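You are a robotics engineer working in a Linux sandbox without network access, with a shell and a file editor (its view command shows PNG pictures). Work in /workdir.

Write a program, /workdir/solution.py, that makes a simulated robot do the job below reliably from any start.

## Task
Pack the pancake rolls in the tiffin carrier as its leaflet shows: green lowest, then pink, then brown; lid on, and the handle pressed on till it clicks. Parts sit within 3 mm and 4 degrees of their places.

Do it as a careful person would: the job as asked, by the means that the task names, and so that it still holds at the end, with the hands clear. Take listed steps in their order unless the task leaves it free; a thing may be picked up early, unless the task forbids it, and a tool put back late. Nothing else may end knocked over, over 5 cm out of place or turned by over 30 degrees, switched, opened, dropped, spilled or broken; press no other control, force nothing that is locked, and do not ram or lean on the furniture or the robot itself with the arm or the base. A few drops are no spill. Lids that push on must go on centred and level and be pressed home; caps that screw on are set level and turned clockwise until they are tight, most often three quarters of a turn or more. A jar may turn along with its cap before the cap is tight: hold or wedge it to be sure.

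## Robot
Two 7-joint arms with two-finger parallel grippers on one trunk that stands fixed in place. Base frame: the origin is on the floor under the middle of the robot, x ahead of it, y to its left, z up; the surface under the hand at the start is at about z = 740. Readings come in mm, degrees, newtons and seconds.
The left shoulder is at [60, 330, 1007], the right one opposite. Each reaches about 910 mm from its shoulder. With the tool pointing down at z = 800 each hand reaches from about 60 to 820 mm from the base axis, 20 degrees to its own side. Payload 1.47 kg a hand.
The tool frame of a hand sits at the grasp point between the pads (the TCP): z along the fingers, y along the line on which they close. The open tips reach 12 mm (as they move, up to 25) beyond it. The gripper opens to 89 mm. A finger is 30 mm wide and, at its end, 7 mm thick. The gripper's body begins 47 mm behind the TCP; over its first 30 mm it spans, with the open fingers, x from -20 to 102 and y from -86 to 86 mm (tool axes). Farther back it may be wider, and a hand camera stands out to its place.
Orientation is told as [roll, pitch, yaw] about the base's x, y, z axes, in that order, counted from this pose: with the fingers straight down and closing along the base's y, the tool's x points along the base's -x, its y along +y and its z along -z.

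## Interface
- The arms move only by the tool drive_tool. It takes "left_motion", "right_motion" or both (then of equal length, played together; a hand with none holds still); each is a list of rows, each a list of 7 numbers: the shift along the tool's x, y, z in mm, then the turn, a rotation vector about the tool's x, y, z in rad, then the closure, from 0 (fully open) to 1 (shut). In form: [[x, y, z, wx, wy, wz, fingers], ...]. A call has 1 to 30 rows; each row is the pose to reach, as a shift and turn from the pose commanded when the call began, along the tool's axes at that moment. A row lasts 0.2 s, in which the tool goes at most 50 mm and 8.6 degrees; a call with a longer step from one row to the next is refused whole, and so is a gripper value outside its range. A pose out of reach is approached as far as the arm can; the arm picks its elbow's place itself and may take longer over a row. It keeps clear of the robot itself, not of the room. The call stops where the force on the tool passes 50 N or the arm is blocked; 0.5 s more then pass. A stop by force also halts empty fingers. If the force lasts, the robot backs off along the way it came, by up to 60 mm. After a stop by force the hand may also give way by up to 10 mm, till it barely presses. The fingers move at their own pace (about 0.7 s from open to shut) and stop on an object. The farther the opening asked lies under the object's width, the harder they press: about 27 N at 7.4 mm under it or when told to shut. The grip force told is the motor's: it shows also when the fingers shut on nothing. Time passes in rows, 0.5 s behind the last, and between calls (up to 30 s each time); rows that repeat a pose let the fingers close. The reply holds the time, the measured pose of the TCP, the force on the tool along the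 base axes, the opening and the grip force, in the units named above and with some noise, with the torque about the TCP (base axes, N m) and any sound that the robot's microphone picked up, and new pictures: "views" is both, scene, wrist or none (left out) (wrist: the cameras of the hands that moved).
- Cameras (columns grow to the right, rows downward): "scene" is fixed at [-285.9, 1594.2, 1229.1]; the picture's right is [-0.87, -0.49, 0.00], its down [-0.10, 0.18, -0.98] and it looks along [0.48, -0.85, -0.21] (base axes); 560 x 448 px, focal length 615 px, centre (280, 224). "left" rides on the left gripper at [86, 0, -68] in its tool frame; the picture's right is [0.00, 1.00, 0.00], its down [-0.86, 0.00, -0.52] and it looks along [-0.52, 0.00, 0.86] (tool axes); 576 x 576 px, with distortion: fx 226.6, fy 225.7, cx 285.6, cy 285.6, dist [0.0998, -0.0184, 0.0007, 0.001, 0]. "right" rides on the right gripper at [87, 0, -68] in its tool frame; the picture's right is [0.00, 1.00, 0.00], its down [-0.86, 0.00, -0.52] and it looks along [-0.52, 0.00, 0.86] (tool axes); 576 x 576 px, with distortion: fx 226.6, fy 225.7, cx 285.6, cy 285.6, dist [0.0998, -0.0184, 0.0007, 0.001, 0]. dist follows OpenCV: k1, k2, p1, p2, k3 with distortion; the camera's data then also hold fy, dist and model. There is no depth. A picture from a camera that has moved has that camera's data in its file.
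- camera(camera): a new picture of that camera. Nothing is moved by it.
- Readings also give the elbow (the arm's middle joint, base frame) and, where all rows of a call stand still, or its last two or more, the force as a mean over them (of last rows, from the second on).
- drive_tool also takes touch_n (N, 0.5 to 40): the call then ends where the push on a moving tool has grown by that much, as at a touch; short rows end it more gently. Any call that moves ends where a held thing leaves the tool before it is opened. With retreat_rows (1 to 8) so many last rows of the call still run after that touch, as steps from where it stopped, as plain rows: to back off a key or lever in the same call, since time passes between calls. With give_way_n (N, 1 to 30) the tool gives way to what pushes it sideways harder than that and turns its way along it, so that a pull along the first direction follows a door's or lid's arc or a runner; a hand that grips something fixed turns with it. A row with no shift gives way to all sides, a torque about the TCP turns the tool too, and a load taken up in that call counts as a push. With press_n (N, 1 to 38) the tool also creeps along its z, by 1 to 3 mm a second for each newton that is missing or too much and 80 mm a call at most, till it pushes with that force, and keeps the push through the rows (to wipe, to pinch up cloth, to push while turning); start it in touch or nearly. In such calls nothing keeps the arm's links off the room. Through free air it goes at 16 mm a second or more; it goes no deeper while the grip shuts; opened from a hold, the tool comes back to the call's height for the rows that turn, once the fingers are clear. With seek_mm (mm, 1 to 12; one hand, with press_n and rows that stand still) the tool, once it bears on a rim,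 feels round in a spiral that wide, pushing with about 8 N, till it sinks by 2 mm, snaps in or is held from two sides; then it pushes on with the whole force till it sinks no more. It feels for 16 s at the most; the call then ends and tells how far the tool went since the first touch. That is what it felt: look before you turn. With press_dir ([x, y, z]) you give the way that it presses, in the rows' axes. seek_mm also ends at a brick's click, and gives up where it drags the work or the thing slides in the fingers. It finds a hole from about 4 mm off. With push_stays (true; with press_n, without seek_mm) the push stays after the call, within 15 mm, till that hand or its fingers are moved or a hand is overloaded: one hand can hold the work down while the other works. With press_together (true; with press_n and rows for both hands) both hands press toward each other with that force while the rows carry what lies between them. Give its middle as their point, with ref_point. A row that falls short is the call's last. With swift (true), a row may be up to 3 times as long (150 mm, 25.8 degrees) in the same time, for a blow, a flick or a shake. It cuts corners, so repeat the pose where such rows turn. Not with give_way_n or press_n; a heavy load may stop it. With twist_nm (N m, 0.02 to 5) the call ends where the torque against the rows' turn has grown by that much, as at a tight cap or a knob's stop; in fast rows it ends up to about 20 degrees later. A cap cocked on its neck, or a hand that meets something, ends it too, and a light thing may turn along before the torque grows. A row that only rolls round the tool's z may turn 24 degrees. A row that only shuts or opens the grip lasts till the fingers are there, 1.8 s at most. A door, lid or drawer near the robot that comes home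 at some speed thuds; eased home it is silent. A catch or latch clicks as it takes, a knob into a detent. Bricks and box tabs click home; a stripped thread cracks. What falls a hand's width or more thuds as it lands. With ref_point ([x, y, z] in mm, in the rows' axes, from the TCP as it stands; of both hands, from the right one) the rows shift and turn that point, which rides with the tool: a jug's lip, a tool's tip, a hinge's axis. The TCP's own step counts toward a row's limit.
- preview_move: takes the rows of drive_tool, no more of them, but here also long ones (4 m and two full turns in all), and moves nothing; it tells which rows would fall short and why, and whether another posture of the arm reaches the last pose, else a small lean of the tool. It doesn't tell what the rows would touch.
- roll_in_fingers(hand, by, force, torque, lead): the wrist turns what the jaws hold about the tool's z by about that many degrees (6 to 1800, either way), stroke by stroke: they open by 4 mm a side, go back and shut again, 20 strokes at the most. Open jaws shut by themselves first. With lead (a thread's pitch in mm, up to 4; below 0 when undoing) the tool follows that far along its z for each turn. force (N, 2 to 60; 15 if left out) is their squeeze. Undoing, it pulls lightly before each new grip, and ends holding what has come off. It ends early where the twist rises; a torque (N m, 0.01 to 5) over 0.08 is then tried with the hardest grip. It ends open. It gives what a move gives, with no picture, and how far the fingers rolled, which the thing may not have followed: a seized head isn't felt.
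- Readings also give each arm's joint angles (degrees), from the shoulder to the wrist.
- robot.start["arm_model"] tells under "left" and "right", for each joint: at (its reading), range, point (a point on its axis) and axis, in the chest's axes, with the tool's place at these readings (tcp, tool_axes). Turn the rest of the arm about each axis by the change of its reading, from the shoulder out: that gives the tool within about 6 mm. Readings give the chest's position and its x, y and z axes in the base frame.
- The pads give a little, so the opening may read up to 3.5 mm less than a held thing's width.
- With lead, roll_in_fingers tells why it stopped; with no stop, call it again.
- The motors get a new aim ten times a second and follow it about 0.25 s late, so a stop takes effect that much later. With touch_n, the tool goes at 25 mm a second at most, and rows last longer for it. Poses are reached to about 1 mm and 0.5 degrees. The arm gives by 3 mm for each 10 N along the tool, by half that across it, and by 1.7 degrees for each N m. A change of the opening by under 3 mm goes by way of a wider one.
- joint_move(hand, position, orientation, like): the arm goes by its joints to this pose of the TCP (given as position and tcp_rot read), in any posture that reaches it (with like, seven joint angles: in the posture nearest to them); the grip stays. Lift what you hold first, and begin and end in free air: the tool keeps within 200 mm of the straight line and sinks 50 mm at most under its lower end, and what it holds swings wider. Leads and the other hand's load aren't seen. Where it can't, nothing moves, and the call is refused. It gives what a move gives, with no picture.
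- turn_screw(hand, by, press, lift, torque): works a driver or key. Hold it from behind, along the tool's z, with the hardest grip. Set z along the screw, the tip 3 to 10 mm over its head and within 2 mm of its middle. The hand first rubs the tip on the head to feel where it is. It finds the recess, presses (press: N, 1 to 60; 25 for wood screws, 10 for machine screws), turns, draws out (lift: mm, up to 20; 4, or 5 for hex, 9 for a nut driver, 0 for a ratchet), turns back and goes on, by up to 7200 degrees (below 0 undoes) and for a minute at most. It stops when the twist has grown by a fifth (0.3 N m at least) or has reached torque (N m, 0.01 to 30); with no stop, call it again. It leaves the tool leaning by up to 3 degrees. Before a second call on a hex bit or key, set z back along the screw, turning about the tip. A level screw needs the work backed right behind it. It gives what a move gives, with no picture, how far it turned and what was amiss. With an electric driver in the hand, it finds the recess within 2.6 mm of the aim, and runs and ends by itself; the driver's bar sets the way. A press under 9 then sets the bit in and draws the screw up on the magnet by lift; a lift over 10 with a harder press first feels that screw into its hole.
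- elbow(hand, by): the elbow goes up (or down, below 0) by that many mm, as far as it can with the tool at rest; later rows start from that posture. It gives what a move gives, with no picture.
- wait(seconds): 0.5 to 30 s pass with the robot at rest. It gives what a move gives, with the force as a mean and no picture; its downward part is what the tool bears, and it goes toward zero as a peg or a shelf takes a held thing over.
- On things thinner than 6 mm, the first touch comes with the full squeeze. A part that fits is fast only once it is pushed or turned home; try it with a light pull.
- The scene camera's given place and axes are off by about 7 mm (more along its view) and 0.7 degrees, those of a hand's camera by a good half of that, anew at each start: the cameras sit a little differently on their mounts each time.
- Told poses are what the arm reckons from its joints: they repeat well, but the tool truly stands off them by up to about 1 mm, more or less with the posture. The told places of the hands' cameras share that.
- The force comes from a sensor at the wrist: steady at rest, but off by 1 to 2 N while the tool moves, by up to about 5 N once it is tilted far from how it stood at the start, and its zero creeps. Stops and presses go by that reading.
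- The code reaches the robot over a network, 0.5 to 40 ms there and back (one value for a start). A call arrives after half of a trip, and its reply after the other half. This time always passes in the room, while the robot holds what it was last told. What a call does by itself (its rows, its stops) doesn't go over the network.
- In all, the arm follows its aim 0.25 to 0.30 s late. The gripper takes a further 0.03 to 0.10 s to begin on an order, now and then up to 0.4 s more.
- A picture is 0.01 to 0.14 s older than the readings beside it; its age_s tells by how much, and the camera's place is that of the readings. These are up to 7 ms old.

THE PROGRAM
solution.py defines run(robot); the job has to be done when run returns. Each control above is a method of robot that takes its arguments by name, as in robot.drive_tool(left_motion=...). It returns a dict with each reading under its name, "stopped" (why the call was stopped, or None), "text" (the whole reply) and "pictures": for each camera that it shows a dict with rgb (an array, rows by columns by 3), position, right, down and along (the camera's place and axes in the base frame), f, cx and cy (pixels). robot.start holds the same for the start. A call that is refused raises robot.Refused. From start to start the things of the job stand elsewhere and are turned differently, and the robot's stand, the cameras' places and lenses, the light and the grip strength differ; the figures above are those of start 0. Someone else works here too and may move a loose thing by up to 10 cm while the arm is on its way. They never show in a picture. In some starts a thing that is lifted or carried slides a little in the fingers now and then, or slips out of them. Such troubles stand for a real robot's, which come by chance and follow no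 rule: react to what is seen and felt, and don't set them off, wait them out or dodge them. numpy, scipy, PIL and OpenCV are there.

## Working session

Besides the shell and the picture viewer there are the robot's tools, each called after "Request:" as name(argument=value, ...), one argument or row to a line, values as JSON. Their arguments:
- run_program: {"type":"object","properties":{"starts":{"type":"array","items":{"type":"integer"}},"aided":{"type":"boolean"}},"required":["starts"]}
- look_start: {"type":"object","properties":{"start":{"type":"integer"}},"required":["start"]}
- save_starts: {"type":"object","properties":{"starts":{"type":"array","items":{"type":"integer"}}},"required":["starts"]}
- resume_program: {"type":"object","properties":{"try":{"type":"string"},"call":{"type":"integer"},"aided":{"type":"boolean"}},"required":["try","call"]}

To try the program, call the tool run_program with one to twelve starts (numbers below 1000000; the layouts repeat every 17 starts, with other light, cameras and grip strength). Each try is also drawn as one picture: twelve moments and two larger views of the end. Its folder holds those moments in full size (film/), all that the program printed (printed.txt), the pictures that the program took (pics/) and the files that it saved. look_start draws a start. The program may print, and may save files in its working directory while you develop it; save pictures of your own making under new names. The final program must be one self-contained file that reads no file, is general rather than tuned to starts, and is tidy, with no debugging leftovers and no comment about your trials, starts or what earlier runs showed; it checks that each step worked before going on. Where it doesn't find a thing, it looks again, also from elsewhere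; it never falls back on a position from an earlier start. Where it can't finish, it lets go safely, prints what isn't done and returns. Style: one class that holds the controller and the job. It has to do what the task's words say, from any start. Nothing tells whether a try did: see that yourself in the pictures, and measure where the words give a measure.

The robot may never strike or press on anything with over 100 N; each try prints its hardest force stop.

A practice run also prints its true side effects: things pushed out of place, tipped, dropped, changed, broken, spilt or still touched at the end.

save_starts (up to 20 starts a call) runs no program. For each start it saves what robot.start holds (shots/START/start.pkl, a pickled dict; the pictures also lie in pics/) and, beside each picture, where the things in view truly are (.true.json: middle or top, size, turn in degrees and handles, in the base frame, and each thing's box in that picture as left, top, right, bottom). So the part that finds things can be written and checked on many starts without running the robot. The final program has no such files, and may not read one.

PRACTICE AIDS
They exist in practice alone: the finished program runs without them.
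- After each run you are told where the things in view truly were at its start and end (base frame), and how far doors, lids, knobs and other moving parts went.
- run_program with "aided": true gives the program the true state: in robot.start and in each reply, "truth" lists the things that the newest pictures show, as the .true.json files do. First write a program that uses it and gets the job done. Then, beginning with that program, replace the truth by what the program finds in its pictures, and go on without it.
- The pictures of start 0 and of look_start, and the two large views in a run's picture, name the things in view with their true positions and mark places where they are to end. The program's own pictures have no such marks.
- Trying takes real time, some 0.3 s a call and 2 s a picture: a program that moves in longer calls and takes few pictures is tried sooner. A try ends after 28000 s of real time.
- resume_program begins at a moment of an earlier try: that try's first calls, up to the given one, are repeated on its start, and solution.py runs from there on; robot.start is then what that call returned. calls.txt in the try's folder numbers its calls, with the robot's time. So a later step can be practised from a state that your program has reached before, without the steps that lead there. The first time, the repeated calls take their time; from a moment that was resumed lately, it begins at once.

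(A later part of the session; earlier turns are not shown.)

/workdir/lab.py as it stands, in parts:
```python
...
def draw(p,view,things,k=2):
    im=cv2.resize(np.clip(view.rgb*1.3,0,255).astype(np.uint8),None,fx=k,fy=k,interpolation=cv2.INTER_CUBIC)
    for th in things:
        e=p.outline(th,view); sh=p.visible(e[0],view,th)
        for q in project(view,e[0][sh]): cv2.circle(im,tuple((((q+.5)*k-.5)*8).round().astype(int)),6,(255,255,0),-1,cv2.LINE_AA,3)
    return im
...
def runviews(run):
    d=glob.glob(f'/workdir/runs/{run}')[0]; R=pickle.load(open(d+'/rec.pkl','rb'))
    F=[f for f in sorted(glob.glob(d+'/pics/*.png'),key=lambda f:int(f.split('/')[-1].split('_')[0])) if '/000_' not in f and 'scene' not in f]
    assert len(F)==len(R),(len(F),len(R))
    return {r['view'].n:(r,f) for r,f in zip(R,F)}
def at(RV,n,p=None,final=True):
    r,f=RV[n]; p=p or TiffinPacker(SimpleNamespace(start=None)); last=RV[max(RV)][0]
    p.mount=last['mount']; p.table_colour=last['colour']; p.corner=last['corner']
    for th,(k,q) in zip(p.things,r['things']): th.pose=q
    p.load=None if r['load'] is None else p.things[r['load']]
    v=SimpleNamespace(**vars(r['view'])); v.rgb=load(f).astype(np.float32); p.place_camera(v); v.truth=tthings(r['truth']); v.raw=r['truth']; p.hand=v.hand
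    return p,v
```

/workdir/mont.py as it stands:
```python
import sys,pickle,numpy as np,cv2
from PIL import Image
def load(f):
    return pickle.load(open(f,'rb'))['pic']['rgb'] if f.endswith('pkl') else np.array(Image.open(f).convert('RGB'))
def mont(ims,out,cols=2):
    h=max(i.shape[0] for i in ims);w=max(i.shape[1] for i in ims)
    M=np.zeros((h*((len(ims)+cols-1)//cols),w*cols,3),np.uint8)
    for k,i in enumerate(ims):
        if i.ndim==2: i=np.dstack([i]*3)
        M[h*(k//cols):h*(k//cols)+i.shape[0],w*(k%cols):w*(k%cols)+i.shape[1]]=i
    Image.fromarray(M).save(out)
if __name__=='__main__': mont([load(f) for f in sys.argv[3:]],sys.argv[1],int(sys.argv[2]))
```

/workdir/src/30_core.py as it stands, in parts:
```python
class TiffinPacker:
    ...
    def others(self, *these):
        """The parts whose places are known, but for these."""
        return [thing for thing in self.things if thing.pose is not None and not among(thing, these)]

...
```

```bash
cd /workdir && cat > lg.sh <<'E'
#!/bin/bash
# lg.sh RUN FROMCALL TOCALL
awk -v a=$2 -v b=$3 '{if(match($0,/^ +#[0-9]+/)){s=substr($0,RSTART,RLENGTH);gsub(/[ #]/,"",s);n=s+0} if(n>=a&&n<=b)print}' /workdir/runs/$1/log.txt | sed -E "s/ +/ /g; s/\[ /[/g; s/ \]/]/g; s/'touch_n': //; s/stopped in row ([0-9]+) \((left|right) hand\): the force on the tool changed by as much as was asked[^']*/TOUCH\1/; s/drive //; s/\. / /g; s/\.\]/]/g; s/'stops so far: [0-9]+',? ?//" | cut -c1-${4:-200}
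E
chmod +x lg.sh; ./lg.sh 012_start0 28 75 230
```

```text
 #28 t39 elbow r 0 {'by': 46.732336368444884} [529.7 -140.1 994.1] [-16.9 22 150.8] F [0.1 -0.1 -0.3] w 88.9 0.1 J [127 33 -109 131 43 39 18] 
 #29 t40 r 3 [528.6 -137.4 991.6] [-12.3 23.3 135.2] F [0.1 0 -0.1] w 88.9 0.0 J [119 45 -103 125 39 48 40] 
 #30 t42 elbow r 0 {'by': 43.0474312191189} [528.4 -137.3 991.2] [-12.2 23.2 135.2] F [-0.2 -0.3 -0.2] w 88.9 0.1 J [124 32 -104 126 22 42 51] 
 #31 t43 r 6 [527 -132.9 988] [-1.6 25 104.8] F [0 -0.3 -0.3] w 88.9 0.1 J [100 45 -88 102 21 74 82] 
 #32 t44 elbow r 0 {'by': 40.173132287261765} [526.8 -132.5 988.1] [-1.6 25 104.9] F [0.2 -0.2 -0.3] w 88.9 0.1 J [97 31 -78 103 6 70 93] 
 #33 t45 r 2 [527.1 -131.8 987.5] [-0.1 24.7 100.1] F [-0.1 0 -0.3] w 88.9 0.0 J [93 33 -76 99 8 75 96] 
 #34 LOOK frame [485.0, 60.0] -86 
 #35 t49 r 14 [466.9 -236.2 998.2] [21.3 19 176.9] F [0.3 -0.2 -0.1] w 88.9 0.1 J [148 27 -129 134 -7 54 28] 
 #36 LOOK frame [485.0, 60.0] -86 
 #37 t52 r 6 [361.3 -339.5 1038.3] [3.2 3.6 179] F [0.3 -0.1 -0.2] w 88.9 0.1 J [142 44 -152 138 17 78 -18] 
 #38 t53 r 3 [340.2 -359.9 1047.3] [0.3 -0.4 179.4] F [0.4 -0.3 -0.2] w 88.9 0.0 J [137 44 -154 136 16 85 -24] 
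 #39 t54 elbow l 0 {'by': 22.130501104653963} [339.9 359.6 1047] [-0.1 0 180] F [0.2 0.2 0.1] w 88.9 0.1 J [135 45 -153 136 18 85 -27] 
 #40 t56 l 8 [439 319.2 1020.3] [0.3 10.4 132.9] F [-0.1 0.1 0.4] w 88.9 0.1 J [139 29 -148 132 25 69 -67] 
 #41 t57 elbow l 0 {'by': -19.78724466139211} [438.9 318.8 1020.3] [0.2 10.4 132.9] F [0.5 -0.5 0.6] w 88.9 0.1 J [122 36 -136 131 34 74 -75] 
 #42 t58 l 4 [487.9 299.2 1006.9] [-0.2 15.5 109.5] F [0.2 0.4 0.1] w 88.9 0.0 J [122 20 -131 124 32 69 -93] 
 #43 t60 elbow l 0 {'by': -22.08001301934567} [487.7 299.3 1006.6] [-0.2 15.6 109.7] F [0 0.3 0.2] w 88.9 0.1 J [107 28 -121 123 41 75 -99] 
 #44 t60 l 2 [512.5 288.4 1000.6] [-0.1 18.1 97.3] F [-0.1 0.1 0.3] w 88.9 0.0 J [102 16 -112 118 35 73 -105] 
 #45 t62 elbow l 0 {'by': -22.37896597624241} [512.8 288.3 999.6] [-0.2 18 97.4] F [-0.1 0.1 0.1] w 88.9 0.0 J [92 26 -107 117 44 79 -112] 
 #46 t63 l 4 [549.1 273.4 989.7] [0.1 22.2 80.1] F [0.1 0.3 0.3] w 88.9 0.1 J [63 22 -76 104 41 83 -124] 
 #47 LOOK frame [485.0, 60.0] -86 
 #48 t66 l 11 [511.9 262.3 1011.4] [0.1 4.8 144.1] F [0.3 0.3 0] w 88.9 0.1 J [95 43 -109 115 45 81 -62] 
 #49 t67 elbow l 0 {'by': 40.896452915349016} [511.8 262.3 1010.8] [0.2 4.8 144] F [0.1 0 0] w 88.9 0.1 J [104 29 -109 116 32 73 -52] 
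 #50 t68 l 2 [508.8 261.5 1012.6] [-0.2 3 149.9] F [-0.1 0.5 0.1] w 88.9 0.1 J [102 31 -108 115 32 75 -46] 
 #51 LOOK frame [485.0, 60.0] -86 
 #52 t70 l 6 [514.4 214.8 992] [-0.2 21.5 172.3] F [0.3 -0.3 0.3] w 88.9 0.1 J [116 46 -114 131 54 57 -31] 
 #53 t71 elbow l 0 {'by': 43.78169142548111} [514.3 214.9 991.6] [-0.2 21.4 172.3] F [0.1 0.4 -0.1] w 88.9 0.0 J [126 33 -118 133 40 47 -22] 
 #54 t72 l 3 [516 200.5 984.4] [0.3 28.3 -179.8] F [-0.1 0.6 0.3] w 88.9 0.2 J [128 39 -114 138 46 38 -14] 
 #55 LOOK frame [485.0, 60.0] -86 
 #56 t74 l 5 [531.4 144.1 997] [23.2 20.1 -171.2] F [-0.3 0 0.4] w 88.9 0.1 J [129 24 -116 130 54 44 -14] 
 #57 LOOK frame [485.0, 60.0] -86 
 #58 t75 l 5 [529.7 138.9 993.3] [15.1 22 -145.5] F [0.1 0.2 -0.1] w 88.9 0.1 J [120 44 -106 128 49 46 21] 
 #59 t76 elbow l 0 {'by': 38.622919319658045} [529.5 139.2 993.2] [15.1 22 -145.6] F [0 0.2 0.1] w 88.9 0.0 J [128 31 -108 130 32 38 32] 
 #60 t78 l 4 [528.2 136.8 990.2] [8.7 23.5 -124.8] F [-0.3 0.2 0.5] w 88.9 0.1 J [114 44 -99 119 29 54 58] 
 #61 t79 elbow l 0 {'by': 39.82843954379647} [528.2 136.2 990.4] [8.7 23.5 -125] F [0.4 -0.1 0] w 88.9 0.1 J [118 30 -97 120 11 50 70] 
 #62 t81 l 6 [526.5 131.4 987] [0.2 25.2 -99.6] F [0.4 -0.4 0.2] w 88.9 0.1 J [95 41 -82 98 16 77 91] 
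 #63 LOOK frame [485.0, 60.0] -86 
 #64 t82 elbow l 0 {'by': 25.132203509213284} [526.5 131.5 987.1] [0.2 25.1 -99.6] F [0 0 0.2] w 88.9 0.1 J [92 33 -75 98 7 76 97] 
 #65 t83 l 6 [499.8 179.8 991.6] [-9.8 22.5 -136.3] F [0.1 0.2 0.2] w 88.9 0.0 J [118 13 -93 115 -12 66 75] 
 #66 t84 elbow l 0 {'by': -25.803506758692535} [499.3 180.2 992] [-10 22.6 -136.1] F [-0.6 0.1 0.6] w 88.9 0.1 J [114 28 -96 116 4 65 62] 
 #67 t87 l 8 [468.1 236.4 997.5] [-20.9 18.7 -177.2] F [0 0.1 -0.4] w 88.9 0.0 J [143 30 -124 134 -1 53 23] 
 #68 LOOK frame [485.0, 60.0] -86 
 fit red tray [55, 47, 68] sup 0.74 [630.6 370.9 738.9] -89.8 moved 1.5 0.2 
 fit white tray [34, 23, 15] sup 0.82 [618.3 -220.3 740.5] -90.0 moved 0.9 0.0 
 fit frame [57, 51, 47] sup 0.34 [485.8 60 741] 8.0 moved 2.0 8.0 
 fit frame [57, 51, 47] sup 0.79 [485.8 59.8 741] 93.7 moved 0.2 0.3 
 fit leaflet [25, 57, 23] sup 0.86 [805.5 -75.5 738.6] -91.3 moved 6.0 1.4 
 fit tin [55, 63, 47] sup 0.68 [716.6 280.6 744.7] 1.7 moved 3.9 1.7 
 fit tin [55, 63, 47] sup 0.79 [716.5 280.6 744.8] 45.1 moved 0.2 0.5 
 fit tin [47, 51, 68] sup 0.60 [542.5 460.1 744.3] 2.1 moved 4.9 2.1 
 fit tin [47, 51, 68] sup 0.72 [542.5 460 744.4] 44.9 moved 0.1 0.9 
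 fit tin [47, 68, 51] sup 0.64 [542.8 280.2 744.7] -0.3 moved 2.5 0.3 
 fit tin [47, 68, 51] sup 0.75 [542.7 280.1 744.9] 45.2 moved 0.2 0.5 
 fit lid [55, 68, 51] sup 0.95 [715.9 460 744.1] 0.3 moved 3.0 0.3 
 fit handle [25, 23, 34] sup 0.79 [728 -220.5 744.3] -90.0 moved 2.1 0.1 
 fit green [15, 23, 25] sup 0.87 [325.6 -117.4 752.2] -89.9 moved 1.9 0.1 
 fit green [57, 55, 63] sup 0.86 [745.3 44.4 752.2] -106.2 moved 3.4 3.8 
 fit green [25, 34, 23] sup 0.94 [579.5 -120.7 755.9] -32.2 moved 0.9 2.2 
 fit pink [36, 19, 34] sup 0.73 [424.4 -349.8 752] -21.5 moved 2.4 1.5 
 fit pink [19, 25, 23] sup 0.88 [651.7 -218.6 756.1] -76.8 moved 1.6 3.2 
 fit pink [15, 36, 34] sup 0.79 [518.8 -206.5 756] -160.8 moved 1.6 0.8 
 fit brown [19, 23, 36] sup 0.96 [687.6 -423.6 751.7] -141.5 moved 2.8 1.5 
 fit brown [19, 15, 23] sup 0.97 [587.6 -305.3 755.7] -20.5 moved 0.5 0.5 
 fit brown [57, 63, 55] sup 0.93 [619.1 87.4 751.9] -96.0 moved 1.6 6.0 
> complete tin 
> add_part tin 
> locate_carrier 
 #69 t117 l 10 [423.8 81.7 872.3] [-21.1 18.6 -177] F [0.3 -0.2 0.4] w 88.9 0.1 J [124 30 -81 130 3 48 46] 
 #70 LOOK frame [485.0, 60.0] -86 
 fit frame [70] sup 0.84 [485.2 60 741.2] 93.9 moved 0.7 0.2 err [0.2 -0.1 1.2] yaw -0.1 tilt 0.1/0
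> pick_up tin left [588.4 227.4 790.2 45.2 -0 12]
 #71 t123 l 14 [580.7 218.1 850.3] [0 11.7 -134.7] F [0.7 -0.4 3.2] w 23.8 0.2 J [72 32 -61 117 26 43 42] 
 #72 LOOK frame [472.0, 119.0] -132 
 fit tin [72] sup 0.81 [543.1 281.2 744.7] 45.0 moved 1.2 0.2 err [0.1 0.2 1.2] yaw -0.0 tilt 0.0/0
 #73 t124 l 14 {4} [580.2 217.1 850.3] [0 11.7 -134.8] F [-0.3 -1 1.8] w 23.8 0.2 J [72 32 -61 117 26 42 42] ['TOUCH2']
 #74 t125 l 2 [580.4 218.4 850.3] [0 11.9 -134.7] F [-0.6 -1.6 3] w 23.8 0.0 J [72 32 -61 117 26 42 42] 
!! pick_up RuntimeError('the fingers met something beside the tin')
> add_part tin 
> locate_carrier 
 #75 t129 l 16 [430.6 41.6 881.6] [-0.6 19.5 -162.8] F [-9.3 6.3 36.2] w 23.8 0.0 J [129 24 -86 134 12 35 51] 
!! locate_carrier RuntimeError('the hand did not get there (None)')
> add_part tin 
> locate_carrier 
```

```bash
cd /workdir && ./lg.sh 012_start1 66 135 170 | grep -v elbow | sed -E 's/ J \[[^]]*\]//' ; tail -1 runs/012_start1/log.txt | tail -c 100; ls -l --time-style=full-iso runs/012_start1/pics | grep png | awk '{print substr($7,1,8),$9}' | sed -n '1~6p' | tr '\n' ' '
```

```text
 #67 t86 l 8 [467.7 236.3 998] [-21.2 18.8 -177] F [-0.3 0 0] w 88.7 0.1 
 #68 LOOK frame [652.0, 112.0] -96 
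 fit red tray [55, 68, 25] sup 0.71 [681.3 421 739] -89.9 moved 2.2 0.2 
 fit white tray [23, 15, 31] sup 0.87 [667.8 -168.3 740.6] -90.0 moved 1.1 0.1 
 fit frame [57, 55, 47] sup 0.32 [652.6 113.8 740.4] -4.2 moved 2.9 4.2 
 fit frame [57, 55, 47] sup 0.71 [652.5 113.2 740.2] 84.4 moved 0.6 0.6 
 fit leaflet [57, 25, 31] sup 0.73 [853.8 -22.5 738.8] -89.3 moved 6.4 0.9 
 fit tin [51, 47, 68] sup 0.63 [592.8 331.1 744.2] 3.0 moved 2.6 3.0 
 fit tin [51, 47, 68] sup 0.74 [592.8 331.1 744.3] 45.2 moved 0.1 0.2 
 fit tin [55, 63, 25] sup 0.69 [767 331.8 744.4] -1.6 moved 6.4 1.6 
 fit tin [55, 63, 25] sup 0.77 [766.9 331.8 744.5] 45.2 moved 0.1 1.2 
 fit tin [68, 51, 47] sup 0.59 [592.4 510.9 744.1] -1.0 moved 9.1 1.0 err [-0.6 0.8 0.6] yaw -46.0 tilt 0.2/0
 fit tin [68, 51, 47] sup 0.72 [592.4 510.9 744.2] 44.9 moved 0.1 0.2 err [-0.6 0.8 0.7] yaw -0.1 tilt 0.2/0
 fit lid [55, 68, 25] sup 0.78 [765.9 510.8 744.5] 0.2 moved 4.6 0.2 
 fit handle [25, 23, 15] sup 0.80 [718.6 -107 744.3] -79.4 moved 2.5 0.6 
 fit green [57, 55, 63] sup 0.90 [776.3 117.6 752] -117.2 moved 1.3 2.8 
 fit green [63, 68, 55] sup 0.73 [494.2 122 752] -22.7 moved 1.0 2.7 
 fit green [15, 19, 36] sup 0.94 [559.6 -260.6 755.8] -27.4 moved 0.8 2.6 
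 fit pink [23, 31, 25] sup 0.84 [764.4 -295.3 756] -171.6 moved 0.7 1.6 
 fit pink [25, 23, 15] sup 0.70 [627.8 -49.1 756] -112.2 moved 0.9 2.2 
 fit pink [25, 23, 31] sup 0.79 [648.4 -152.1 756.2] -107.9 moved 2.7 2.1 
 fit brown [15, 25, 19] sup 0.89 [411 -91.7 751.8] -131.4 moved 1.7 1.4 
 fit brown [63, 57, 47] sup 0.89 [476.7 35.6 751.8] -42.3 moved 1.0 2.3 
 fit brown [36, 15, 31] sup 0.90 [403.5 -311.3 751.7] -179.9 moved 2.1 0.1 
> complete tin 
> add_part tin 
> locate_carrier 
 #69 t115 l 3 [508.7 203.1 956] [-21.3 18.6 -176.8] F [-0.1 -0.1 0.2] w 88.7 0.1 
 #71 t118 l 6 [589.9 134.5 872.2] [-21.3 18.8 -176.9] F [0.1 0 0.2] w 88.7 0.0 
 #72 LOOK frame [652.0, 112.0] -96 
 fit frame [72] sup 0.82 [651.9 113.2 740.8] 84.3 moved 0.9 0.2 err [-0.2 0.9 0.8] yaw 0.3 tilt 0.2/0
> move_aside green 
> pick_up green left [769.9 116.6 773 62.8 14 12]
 #73 t125 l 20 [751.1 111.1 829.7] [14 11.6 -114.4] F [0.1 0.2 0] w 35.9 0.0 
 #74 LOOK frame [652.0, 112.0] -96 
 fit green [74] sup 0.78 [776.6 117 752] -117.5 moved 0.6 0.3 err [0.6 1 -0] yaw -0.5 tilt 0.0/0
 #75 t128 l 14 {4} [770.5 115.6 773.1] [14.7 11.7 -114.8] F [0.1 0.3 0] w 35.9 0.0 
 #76 t130 l 2 [771.3 116 773.1] [14.7 11.7 -114.8] F [0.4 0.1 0.3] w 24.3 1.8 
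 #77 t132 l 6 [770.1 115.8 823.2] [14.1 11.6 -114.4] F [0.3 0.2 -0.6] w 24.3 1.8 
 #78 LOOK frame [652.0, 112.0] -96 
> check_load 
 fit green [78] sup 0.59 [777 116 801.9] -116.6 moved 1.0 0.8 err [2 -1 -0.1] yaw 0.4 tilt 0.3/0
> put_aside 
 #80 t136 l 11 [572.3 56.9 973] [14.2 11.6 -152] F [0.7 0.2 -0.5] w 24.3 2.0 
 #82 t139 l 7 [406.4 6.6 913.4] [14.2 11.1 176.6] F [0.6 0 -0.5] w 24.3 1.8 
 #84 t141 l 4 [407.6 6.9 823.3] [14.7 11.5 176.7] F [0.5 0.4 -0.9] w 24.3 1.4 
 #85 t144 l 10 {3} [407.6 5.8 783.2] [14.1 11.2 176.5] F [0.6 0.4 -0.7] w 24.3 1.7 
 #86 t146 l 8 {2} [407 6.5 773.3] [14.1 11.2 176.5] F [0.5 0.2 -0.8] w 24.3 1.7 
> let_go 
 #87 t147 l 2 [407 6.4 772.8] [14.3 11.3 176.5] F [0.3 0.1 -0.5] w 29.3 0.2 
 #88 t149 l 5 [400.2 17 810.6] [14.4 11.3 176.6] F [0.7 0 -0.4] w 29.3 0.0 
> add_part tin 
> locate_carrier 
 #89 t151 l 9 [579.7 99.8 879.8] [14.3 11.4 176.5] F [0.3 0.3 -0.3] w 29.3 0.0 
 #90 LOOK frame [652.0, 112.0] -96 
 fit frame [90] sup 0.82 [651.9 113 741] 84.4 moved 0.2 0.2 err [-0.3 0.9 1] yaw 0.4 tilt 0.2/0
> pick_up tin left [539.7 376.3 789.6 45.2 -0 12.1]
 #91 t157 l 12 [530.7 367.3 848.5] [-0.1 11.9 -134.9] F [0.1 0 -0.2] w 24.3 0.1 
 #92 LOOK frame [652.0, 112.0] -96 
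 fit tin [92] sup 0.74 [593 331.4 744.4] 45.3 moved 0.4 0.2 err [-0.1 1.4 0.9] yaw 0.3 tilt 0.2/0
 #93 t161 l 14 {4} [540.9 376.7 788.9] [0.1 12.3 -134.9] F [0.2 -0.1 -0.1] w 24.3 0.0 
 #94 t162 l 2 [540.8 376.8 788.9] [-0.2 12.3 -134.9] F [-0.1 0.1 0] w 6.1 27.8 
 #95 t164 l 6 [539.7 376.4 839.7] [0.2 12.1 -134.4] F [0.1 0 -1.6] w 6.1 27.7 
> thread_tin 
 #96 LOOK frame [652.0, 112.0] -96 
> check_load 
 fit tin [96] sup 0.63 [591.1 330.3 795.5] 44.1 moved 2.4 1.7 err [-0.2 0.7 -0] yaw 0.1 tilt 1.2/1
> locate_carrier 
 #98 t169 l 13 [581.9 114.2 988.9] [-0.1 17.1 -144.9] F [0.2 0.1 -1.4] w 5.5 27.5 
 #100 t172 l 9 [601.9 -14.7 867] [-0.1 19.9 -150.2] F [0 -0.1 -1.6] w 5.5 27.9 
 #101 LOOK frame [652.0, 112.0] -96 
 fit frame [101] sup 0.77 [652.4 113.1 740.8] 84.3 moved 0.6 0.2 err [0.2 1.3 0.8] yaw 0.3 tilt 0.2/0
 #102 t176 l 15 [584.1 114.5 980.6] [-1.2 12.6 -94.5] F [0 -0.2 -1.5] w 5.5 27.5 
 #103 LOOK frame [652.0, 112.0] -96 ti(0.0,0.0,958|0,1)
> check_load 
 fit tin [103] sup 0.67 [652.3 113.7 935] 84.5 moved 0.8 0.1 err [0.3 1.5 -0.5] yaw 0.5 tilt 0.4/1
 fit frame [103, 101] sup 0.76 [652.3 112.8 741] 84.3 moved 0.4 0.1 err [0.2 0.9 1] yaw 0.3 tilt 0.1/0
 #104 t180 l 12 {3} [583.9 113.5 931.8] [-0.7 11.9 -94.5] F [-0.1 -0.3 -1.3] w 5.5 27.3 
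 #105 t183 l 12 {3} [584.3 114.6 911.1] [-1.1 12.3 -94.6] F [0.1 -0.1 -1.3] w 5.5 27.7 
 #106 t188 l 24 {4} [583.3 114.2 798.6] [-1.1 12.3 -94.6] F [0.4 0.2 -1.3] w 5.5 27.1 
 #107 t191 l 8 {3} [584.8 114.5 790.1] [-0.7 12.1 -94.5] F [0.3 -0.1 -0.1] w 6.1 27.1 ['TOUCH8']
> let_go 
 #108 t192 l 2 [584.9 114.5 790.1] [-0.7 12.1 -94.5] F [0.3 -0.3 -0.1] w 16.0 0.0 
 #109 t194 l 5 [584.3 106.2 829.1] [-0.7 12.1 -94.6] F [0.3 -0.1 0] w 16.0 0.0 
> add_part tin 
> locate_carrier 
 #111 t197 l 9 [696 77.2 843.7] [-0.1 0.1 -94.5] F [0.4 0.1 0] w 16.0 0.0 
 #112 LOOK frame [652.0, 112.0] -96 ti(0.0,0.0,767|0,0)
 fit frame [112] sup 0.66 [652.2 112.6 741] 84.4 moved 0.3 0.1 err [0.1 0.5 1] yaw 0.4 tilt 0.1/0
 fit tin [112] sup 0.75 [652.8 112.9 745] 84.3 moved 0.6 0.5 err [0.8 0.8 0.5] yaw 0.3 tilt 0.3/0
 misfit tin 0.40 [0.3 -0.6 4]
> complete green 
> add_rolls green 
> locate_carrier 
 #113 t199 l 5 [645.8 76.8 889.9] [-0.1 0 -94.5] F [0.3 -0.2 -0.1] w 16.0 0.0 
 #114 LOOK frame [652.0, 112.0] -96 ti(0.0,0.0,767|0,0)
 fit tin [114] sup 0.85 [653 113.3 745] 84.6 moved 0.5 0.3 err [0.9 1.3 0.5] yaw 0.6 tilt 0.3/0
 fit frame [114] sup 0.89 [652.6 113.4 741] 84.4 moved 0.3 0.3 err [0.6 1.4 1] yaw 0.4 tilt 0.0/0
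> pick_up green left [560.2 -253.4 777.6 -27.4 17 25]
 #115 t212 l 22 [550.6 -212.7 979.8] [17.6 22.9 165.1] F [0.7 0.3 -0.7] w 35.9 0.0 
 #117 t215 l 7 [544.8 -227.2 829.4] [18.6 23.8 160.5] F [0.6 0.4 -0.7] w 35.9 0.0 
 #118 LOOK frame [652.0, 112.0] -96 ti(0.0,0.0,767|0,0)
 fit green [118] sup 0.90 [559.7 -261.2 755.8] -27.0 moved 0.6 0.4 err [0.7 0.8 -0.2] yaw -0.0 tilt 0.0/0
 #119 t219 l 14 {4} [559.2 -252.9 778.8] [18.5 23.7 160.4] F [0.7 0.4 -0.6] w 35.9 0.1 ['TOUCH14']
 #120 t220 l 2 [559.1 -252.9 778.9] [18.5 23.7 160.4] F [0.4 0.3 -0.6] w 24.9 1.2 
 #121 t222 l 6 [560.1 -253.8 827.2] [18.5 23.7 160.5] F [0.6 0.3 -1.3] w 24.9 2.1 
> lay_roll -1 
 #122 LOOK frame [652.0, 112.0] -96 ti(0.0,0.0,767|0,0)
> check_load 
 fit green [122] sup 0.71 [559.5 -263.2 805.3] -26.6 moved 2.3 0.6 err [-0.5 -1.2 0.3] yaw 0.4 tilt 0.2/1
 #123 t227 l 22 [646.3 93.1 832.5] [18.5 23.9 -178] F [0.4 0.2 -1.5] w 24.9 2.1 
 #124 LOOK frame [652.0, 112.0] -96 ti(0.0,0.0,767|0,0) gr(28.1,0.9,810|1,1)
> check_load 
 fit green [124] sup 0.63 [650.1 84.3 810.3] -3.7 moved 0.9 1.4 err [0.1 0.3 0.3] yaw 1.3 tilt 0.1/1
 fit tin [124] sup 0.82 [652.4 113.1 745.5] 84.6 moved 0.8 0.1 err [0.4 1 1] yaw 0.6 tilt 0.1/0
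 fit frame [124] sup 0.77 [651.8 112.6 741.5] 84.2 moved 0.8 0.2 err [-0.2 0.6 1.5] yaw 0.2 tilt 0.0/0
 #125 t231 l 13 {2} [644.8 81 791.7] [18.5 23.9 -179.8] F [0.6 0.6 -1.3] w 24.9 1.7 
> let_go 
 #126 t232 l 2 [644.8 81 791.7] [18.5 23.9 -179.8] F [0.8 0.4 -0.7] w 28.9 0.1 
 #127 t233 l 5 [628.6 94 825.8] [18.5 23.9 -179.8] F [0.7 0.4 -0.8] w 28.9 0.0 
> add_rolls green 
> locate_carrier 
 #129 t236 l 6 [594.9 121.5 915.8] [0.3 20.1 172.8] F [0.3 0.2 -0.7] w 28.9 0.1 
 #130 LOOK frame [652.0, 112.0] -96 gr(42.2,0.4,761|-1,0) ti(0.0,0.0,767|0,0)
 fit tin [130] sup 0.90 [652.5 113.3 745.5] 84.5 moved 0.2 0.1 err [0.5 1.3 1] yaw 0.5 tilt 0.0/0
 fit frame [130] sup 0.91 [651.9 112.5 741.4] 84.4 moved 1.0 0.3 err [-0.2 0.5 1.4] yaw 0.4 tilt 0.0/0
 fit green [130] sup 0.76 [649.2 72.3 769.4] -8.0 moved 0.9 2.5 err [1.2 2.3 8.4] yaw -1.0 tilt 0.1/0
 misfit green 2.65 [-41.1 -0.7 23.9]
> pick_up green left [647.4 79.3 791.3 -8 17 24.9]
 #131 t246 l 6 [624.1 98.2 842.8] [18.6 23.7 179.8] F [0.4 0.6 -0.8] w 28.9 0.0 
 #132 LOOK frame [652.0, 112.0] -96 gr(42.2,0.4,761|-1,0) ti(0.0,0.0,767|0,0)
 fit green [132] sup 0.70 [651.2 72.5 769.3] -8.1 moved 1.9 0.1 err [3.2 2.5 8.3] yaw -1.1 tilt 0.1/0
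 #133 t249 l 15 {4} [649.5 79.4 791.3] [18.6 23.7 179.7] F [0.3 0.4 -0.8] w 28.9 0.1 
 #134 t251 l 2 [649.4 79.3 791.6] [18.6 23.7 179.4] F [0.5 0.3 -0.7] w 24.9 0.0 ['stopped in row 2 (left hand): the held thing left the tool; 
 #135 t253 l 6 [649.6 91.3 840.9] [18.6 23.7 179.4] F [0.4 0.6 -0.6] w 24.9 0.0 
> lay_roll -1 
 another grip', '#328 too many attempts went wrong'] calls 331 pics 70 t 717.8 cpu 215 elbow -252.1
00:00:00 000_left.png 00:00:00 030_right.png 00:00:00 069_left.png 00:00:00 109_left.png 00:00:00 138_left.png 00:00:00 163_left.png 00:00:00 190_right.png 00:00:00 222_right.png 00:00:00 252_right.png 00:00:00 282_right.png 00:00:00 311_right.png 00:00:00 339_right.png 00:00:00 366_right.png 
```

```bash
cd /workdir && ./lg.sh 012_start10 69 135 150 | grep -v elbow | sed -E 's/ J \[[^]]*\]//' | grep -v "^> \(check\|add_\|locate\)"
```

```text
 #69 LOOK frame [723.0, 63.0] 94 
 fit frame [69] sup 0.78 [723.4 62.5 741.5] -85.7 moved 1.0 0.4 err [0.6 -0.6 1.5] yaw 0.3 tilt 0.1/0
> pick_up tin left [638.3 226.9 790.8 45.1 -0.2 12]
 #70 t119 l 11 [629.7 218.1 849.9] [0 12 -134.8] F [0.2 -0.1 0] w 23.7 0.2 
 #71 LOOK frame [723.0, 63.0] 94 
 fit tin [71] sup 0.77 [593.2 279.7 745.6] 45.0 moved 0.6 0.2 err [0.3 -0.3 2.1] yaw -0.0 tilt 0.1/0
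 #72 t122 l 14 {4} [638.9 227.1 788.7] [-0.1 12 -135.4] F [0.3 -0.3 -0.1] w 23.7 0.1 
 #73 t124 l 2 [639 227 788.7] [0.1 12 -135.3] F [0.4 -0.3 0.1] w 5.6 27.2 
 #74 t125 l 6 [638.9 227 839.3] [-0.2 12 -134.9] F [0.1 -0.1 -1.8] w 5.6 27.7 
> thread_tin 
 #75 LOOK frame [723.0, 63.0] 94 
 fit tin [75] sup 0.67 [593.3 277.2 796.4] 47.0 moved 3.4 2.1 err [0.6 -0.1 0.9] yaw 0.0 tilt 1.3/1
 #76 t131 l 22 [754.7 167.1 918.3] [0.1 19.8 108.1] F [0.9 0.4 -1.3] w 5.6 27.3 
 #77 LOOK frame [723.0, 63.0] 94 
 fit frame [77] sup 0.77 [722.7 63.1 741.9] -85.6 moved 1.0 0.2 err [-0.4 -0 1.9] yaw 0.4 tilt 0.1/0
 #79 t135 l 10 [655.9 64.8 979.1] [1 12.1 93] F [0.3 0.3 -1.9] w 5.6 27.7 
 #80 LOOK frame [723.0, 63.0] 94 ti(0.9,-1.1,956|0,0)
 fit tin [80] sup 0.70 [723.9 63.3 935] -85.7 moved 1.6 0.4 err [-0.1 -0.7 1.5] yaw 0.3 tilt 0.1/0
 fit frame [80, 77] sup 0.39 [721.8 66.1 741.9] -85.5 moved 3.2 0.1 err [-1.2 3.1 1.9] yaw 0.5 tilt 0.0/0
 #81 t139 l 10 [755.3 166.6 919.5] [-0.1 20.3 107.9] F [0.7 0.4 -1.4] w 5.6 27.6 
 #82 LOOK frame [723.0, 63.0] 94 
 fit frame [82] sup 0.78 [722.5 63.2 741.8] -85.6 moved 0.3 0.2 err [-0.6 0 1.8] yaw 0.4 tilt 0.2/0
!! thread_tin RuntimeError('the carrier did not show where it was')
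> thread_tin 
 #83 LOOK frame [723.0, 63.0] 94 
 fit tin [83] sup 0.66 [823.9 177.2 877.1] -70.5 moved 0.7 0.1 err [-0.6 0.1 0.4] yaw 0.5 tilt 8.3/8
 #84 t141 l 4 [754.4 167.3 918.5] [0.4 19.8 108.1] F [0.8 0.2 -1.4] w 5.6 27.9 
 #85 LOOK frame [723.0, 63.0] 94 
 fit frame [85] sup 0.77 [722.7 63.1 741.9] -85.6 moved 0.3 0.1 err [-0.4 -0 1.9] yaw 0.4 tilt 0.1/0
 #86 t144 l 10 [655 64.8 980] [0.8 12.2 93.1] F [0.5 0.2 -1.2] w 5.6 27.7 
 #87 LOOK frame [723.0, 63.0] 94 ti(1.0,-0.1,958|0,0)
 fit tin [87] sup 0.69 [722.9 63.2 936.3] -85.5 moved 0.8 0.1 err [-0.2 -0.7 0.8] yaw 0.5 tilt 0.3/0
 fit frame [87, 85] sup 0.49 [722.4 63.4 741.8] -85.6 moved 0.5 0.0 err [-0.6 0.4 1.8] yaw 0.4 tilt 0.0/0
 #88 t148 l 12 {3} [654.3 65.7 930.5] [1.4 11.8 92.8] F [0.4 0.2 -1.4] w 5.6 27.1 
 #89 t151 l 12 {3} [655 64.9 911.1] [1.2 12.2 93.3] F [0.7 0.5 -1.5] w 5.6 27.4 
 #90 t156 l 24 {4} [654.7 64.8 798.1] [1 12.2 92.7] F [0.4 0.6 -1.3] w 5.6 26.9 
 #91 t158 l 8 {3} [654.9 65.6 789.8] [0.7 11.9 93.2] F [0.6 0.4 0.3] w 5.6 27.5 ['TOUCH8']
> let_go 
 #92 t160 l 2 [654.9 65.6 789.8] [0.7 11.9 93.2] F [0.4 0.4 -0.1] w 16.0 0.2 
 #93 t161 l 6 [655.5 74 828.8] [0.7 11.9 93.2] F [0.9 0.1 -0.2] w 16.0 0.1 
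 #94 t163 l 6 [717.4 83.8 877.4] [0.7 11.9 93.2] F [0.5 0.2 -0.2] w 16.0 0.1 
 #95 LOOK frame [723.0, 63.0] 94 ti(1.9,-1.1,767|1,0)
 fit frame [95] sup 0.88 [723.1 63.1 741.7] -85.7 moved 0.8 0.1 err [0 0.1 1.7] yaw 0.3 tilt 0.1/0
 fit tin [95] sup 0.78 [723.5 64.8 746.1] -85.6 moved 0.8 0.4 err [-0.5 -0.3 1.6] yaw -0.6 tilt 0.2/0
 misfit tin 0.62 [-1.7 0.5 4.3]
> complete green 
 #96 t166 l 8 [672.2 133.8 980.3] [0.2 31.2 105.9] F [1.1 0.6 0] w 16.0 0.2 
 #98 t169 l 6 [663.7 145 854.6] [-0.1 35.2 108.1] F [1.2 0.2 0] w 16.0 0.1 
 #99 LOOK frame [723.0, 63.0] 94 ti(1.9,-1.1,767|1,0)
 fit tin [99] sup 0.75 [723.2 64.7 746.5] -85.5 moved 0.5 0.2 err [-0.8 -0.3 2] yaw -0.5 tilt 0.1/0
 fit frame [99] sup 0.66 [723 63 742.1] -86.0 moved 1.7 0.4 err [0 -0 2.1] yaw 0.0 tilt 0.0/0
> pick_up green right [670.4 -196.8 777.8 1.3 -17 25]
 #100 t177 l 5 [577.3 201.6 906.2] [-0.1 25.9 127.2] F [1 -0.3 -0.3] w 16.0 0.1 
 #102 t180 l 5 [469.2 274 970.5] [0 14.1 151.3] F [0.5 0.4 -0.2] w 16.0 0.1 
 #104 t183 l 8 [339.9 359.1 1047.1] [-0.3 0.3 -180] F [0.4 0.4 -0.1] w 16.0 0.1 
 #105 t185 r 6 [466.7 -299 956.4] [-7.2 10 179.5] F [-0.1 -0.7 0.3] w 35.6 0.1 
 #107 t187 r 2 [517.8 -274.2 920.9] [-10.4 13.9 177.8] F [-0.3 -0.8 0.1] w 35.6 0.1 
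 #109 t190 r 7 [645.5 -212.4 830] [-18.8 24 173.4] F [-0.3 -0.4 0.5] w 35.6 0.0 
 #110 LOOK frame [723.0, 63.0] 94 ti(1.9,-1.1,767|1,0)
 fit green [110] sup 0.98 [673.6 -190.6 756.1] -179.2 moved 0.9 0.5 err [-1.4 0.4 0.1] yaw -0.2 tilt 0.0/0
 #111 t194 r 13 {4} [670.9 -197.7 777.6] [-18.8 24 173.4] F [-0.1 -0.6 0.4] w 35.6 0.1 
 #112 t196 r 2 [671 -197.5 777.4] [-18.4 23.8 173.6] F [-0.5 0.1 1.8] w 24.4 1.1 ['stopped in row 2 (right hand): the held
 #113 t197 r 6 [671 -197.5 827.5] [-18.4 23.8 173] F [-0.3 -0.2 0.3] w 24.8 0.6 
> lay_roll -1 
 #114 LOOK frame [723.0, 63.0] 94 ti(1.9,-1.1,767|1,0)
 fit green [114] sup 0.73 [673.5 -190.9 805.5] 178.6 moved 0.2 2.1 err [-1.5 0.1 -0.5] yaw -1.4 tilt 0.5/1
 #115 t202 r 20 [718.3 87.6 835.5] [-19.1 24.2 178.8] F [0.1 -0.4 0.3] w 24.8 0.8 
 #116 LOOK frame [723.0, 63.0] 94 ti(1.9,-1.1,767|1,0) gr(32.0,-1.2,814|2,2)
 fit green [116] sup 0.72 [720.7 94.4 814] -175.6 moved 0.7 0.3 err [-1.3 -0.6 0] yaw -1.6 tilt 0.3/2
 fit tin [116] sup 0.83 [722.5 64.2 745] -85.4 moved 1.7 0.1 err [-1.5 -0.8 0.5] yaw -0.4 tilt 0.0/0
 fit frame [116] sup 0.89 [721.8 63.7 740.7] -85.3 moved 0.9 0.6 err [-1.2 0.6 0.7] yaw 0.7 tilt 0.0/0
 #117 t206 r 13 {2} [717 98.5 790.2] [-18.7 24.6 178.9] F [0.1 -0.1 0.4] w 24.8 0.8 
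> let_go 
 #118 t207 r 2 [717 98.5 790.2] [-18.7 24.6 178.9] F [0.1 -0.3 0.6] w 29.6 0.1 
 #119 t209 r 6 [701 85.9 824.7] [-18.7 24.6 178.9] F [0 -0.3 0.5] w 29.6 0.1 
 #121 t212 r 6 [665.9 56.6 915.8] [0.2 19.8 -172.9] F [-0.1 0.1 0.5] w 29.6 0.1 
 #122 LOOK frame [723.0, 63.0] 94 gr(44.1,-0.1,761|2,1) ti(1.9,-1.1,767|1,0)
 fit tin [122] sup 0.90 [722.4 64.9 744.3] -85.5 moved 1.0 0.1 err [-1.6 -0.1 -0.2] yaw -0.5 tilt 0.0/0
 fit frame [122] sup 0.90 [722.2 63.6 739.9] -85.9 moved 1.3 0.4 err [-0.7 0.6 -0.1] yaw 0.1 tilt 0.0/0
 fit green [122] sup 0.73 [718 107.1 768.7] -174.1 moved 2.4 1.5 err [-2 0.1 7.7] yaw -0.1 tilt 0.3/1
 misfit green 2.82 [-42.4 -1 24.4]
> pick_up green left [715.9 100.2 790.5 6 -16.9 25.3]
 #124 t221 r 7 [544.3 -100.5 964.5] [-0.1 12.4 -175.7] F [-0.1 -0.4 0.3] w 29.6 0.1 
 #126 t225 r 12 [340.6 -361 1047.4] [0.1 0.2 -179.6] F [0 -0.2 0.1] w 29.6 0.1 
 #128 t231 l 18 [692.1 81.9 842.3] [-18.7 24.1 178] F [0.3 -0.3 0] w 28.9 0.0 
 #129 LOOK frame [723.0, 63.0] 94 gr(44.1,-0.1,761|2,1) ti(1.9,-1.1,767|1,0)
 fit green [129] sup 0.68 [722.2 105.7 768.7] -173.4 moved 4.4 0.7 err [2.2 -1.3 7.7] yaw 0.6 tilt 0.3/1
 #130 t234 l 14 {4} [719.9 98.5 791.3] [-18.7 24.1 179] F [-0.1 -0.4 -0.1] w 28.9 0.1 
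 #131 t236 l 2 [719.9 98.6 791.4] [-18.7 24.1 179] F [-0.1 0 0.2] w 24.4 0.5 
 #132 t237 l 6 [720.3 87.4 840.5] [-18.7 24.1 179] F [0.2 -0.4 -0.3] w 24.1 0.1 
> lay_roll -1 
 #133 LOOK frame [723.0, 63.0] 94 gr(43.1,-0.0,761|2,1) ti(1.9,-1.1,767|1,0)
 fit green [133] sup 0.45 [724.7 86.9 817.1] -173.8 moved 8.0 0.6 err [4.7 -19.1 56.1] yaw 0.2 tilt 0.1/1
> put_aside 
 #135 t242 l 14 [374.7 -30.1 824.6] [-18.6 24.2 177.3] F [0.2 -0.3 0.1] w 24.1 0.1 
```

```bash
cd /workdir && export OMP_NUM_THREADS=1 OPENBLAS_NUM_THREADS=1 && cat > show.py <<'E'
"""show.py KINDS(comma|all|none)[,true] run:n ..."""
from lab import *
ims=[]; K=sys.argv[1].split(',')
for a in sys.argv[2:]:
    run,n=a.split(':'); p,v=at(runviews(run),int(n))
    if 'true' in K: p.things=v.truth
    ims.append(draw(p,v,[t for t in p.others() if t.kind in K or 'all' in K],1.5))
mont(ims,'/tmp/a.png',2)
E
python show.py frame 012_start10:80 012_start1:103 012_start10:116 012_start0:72
```

```text
(no output)
```

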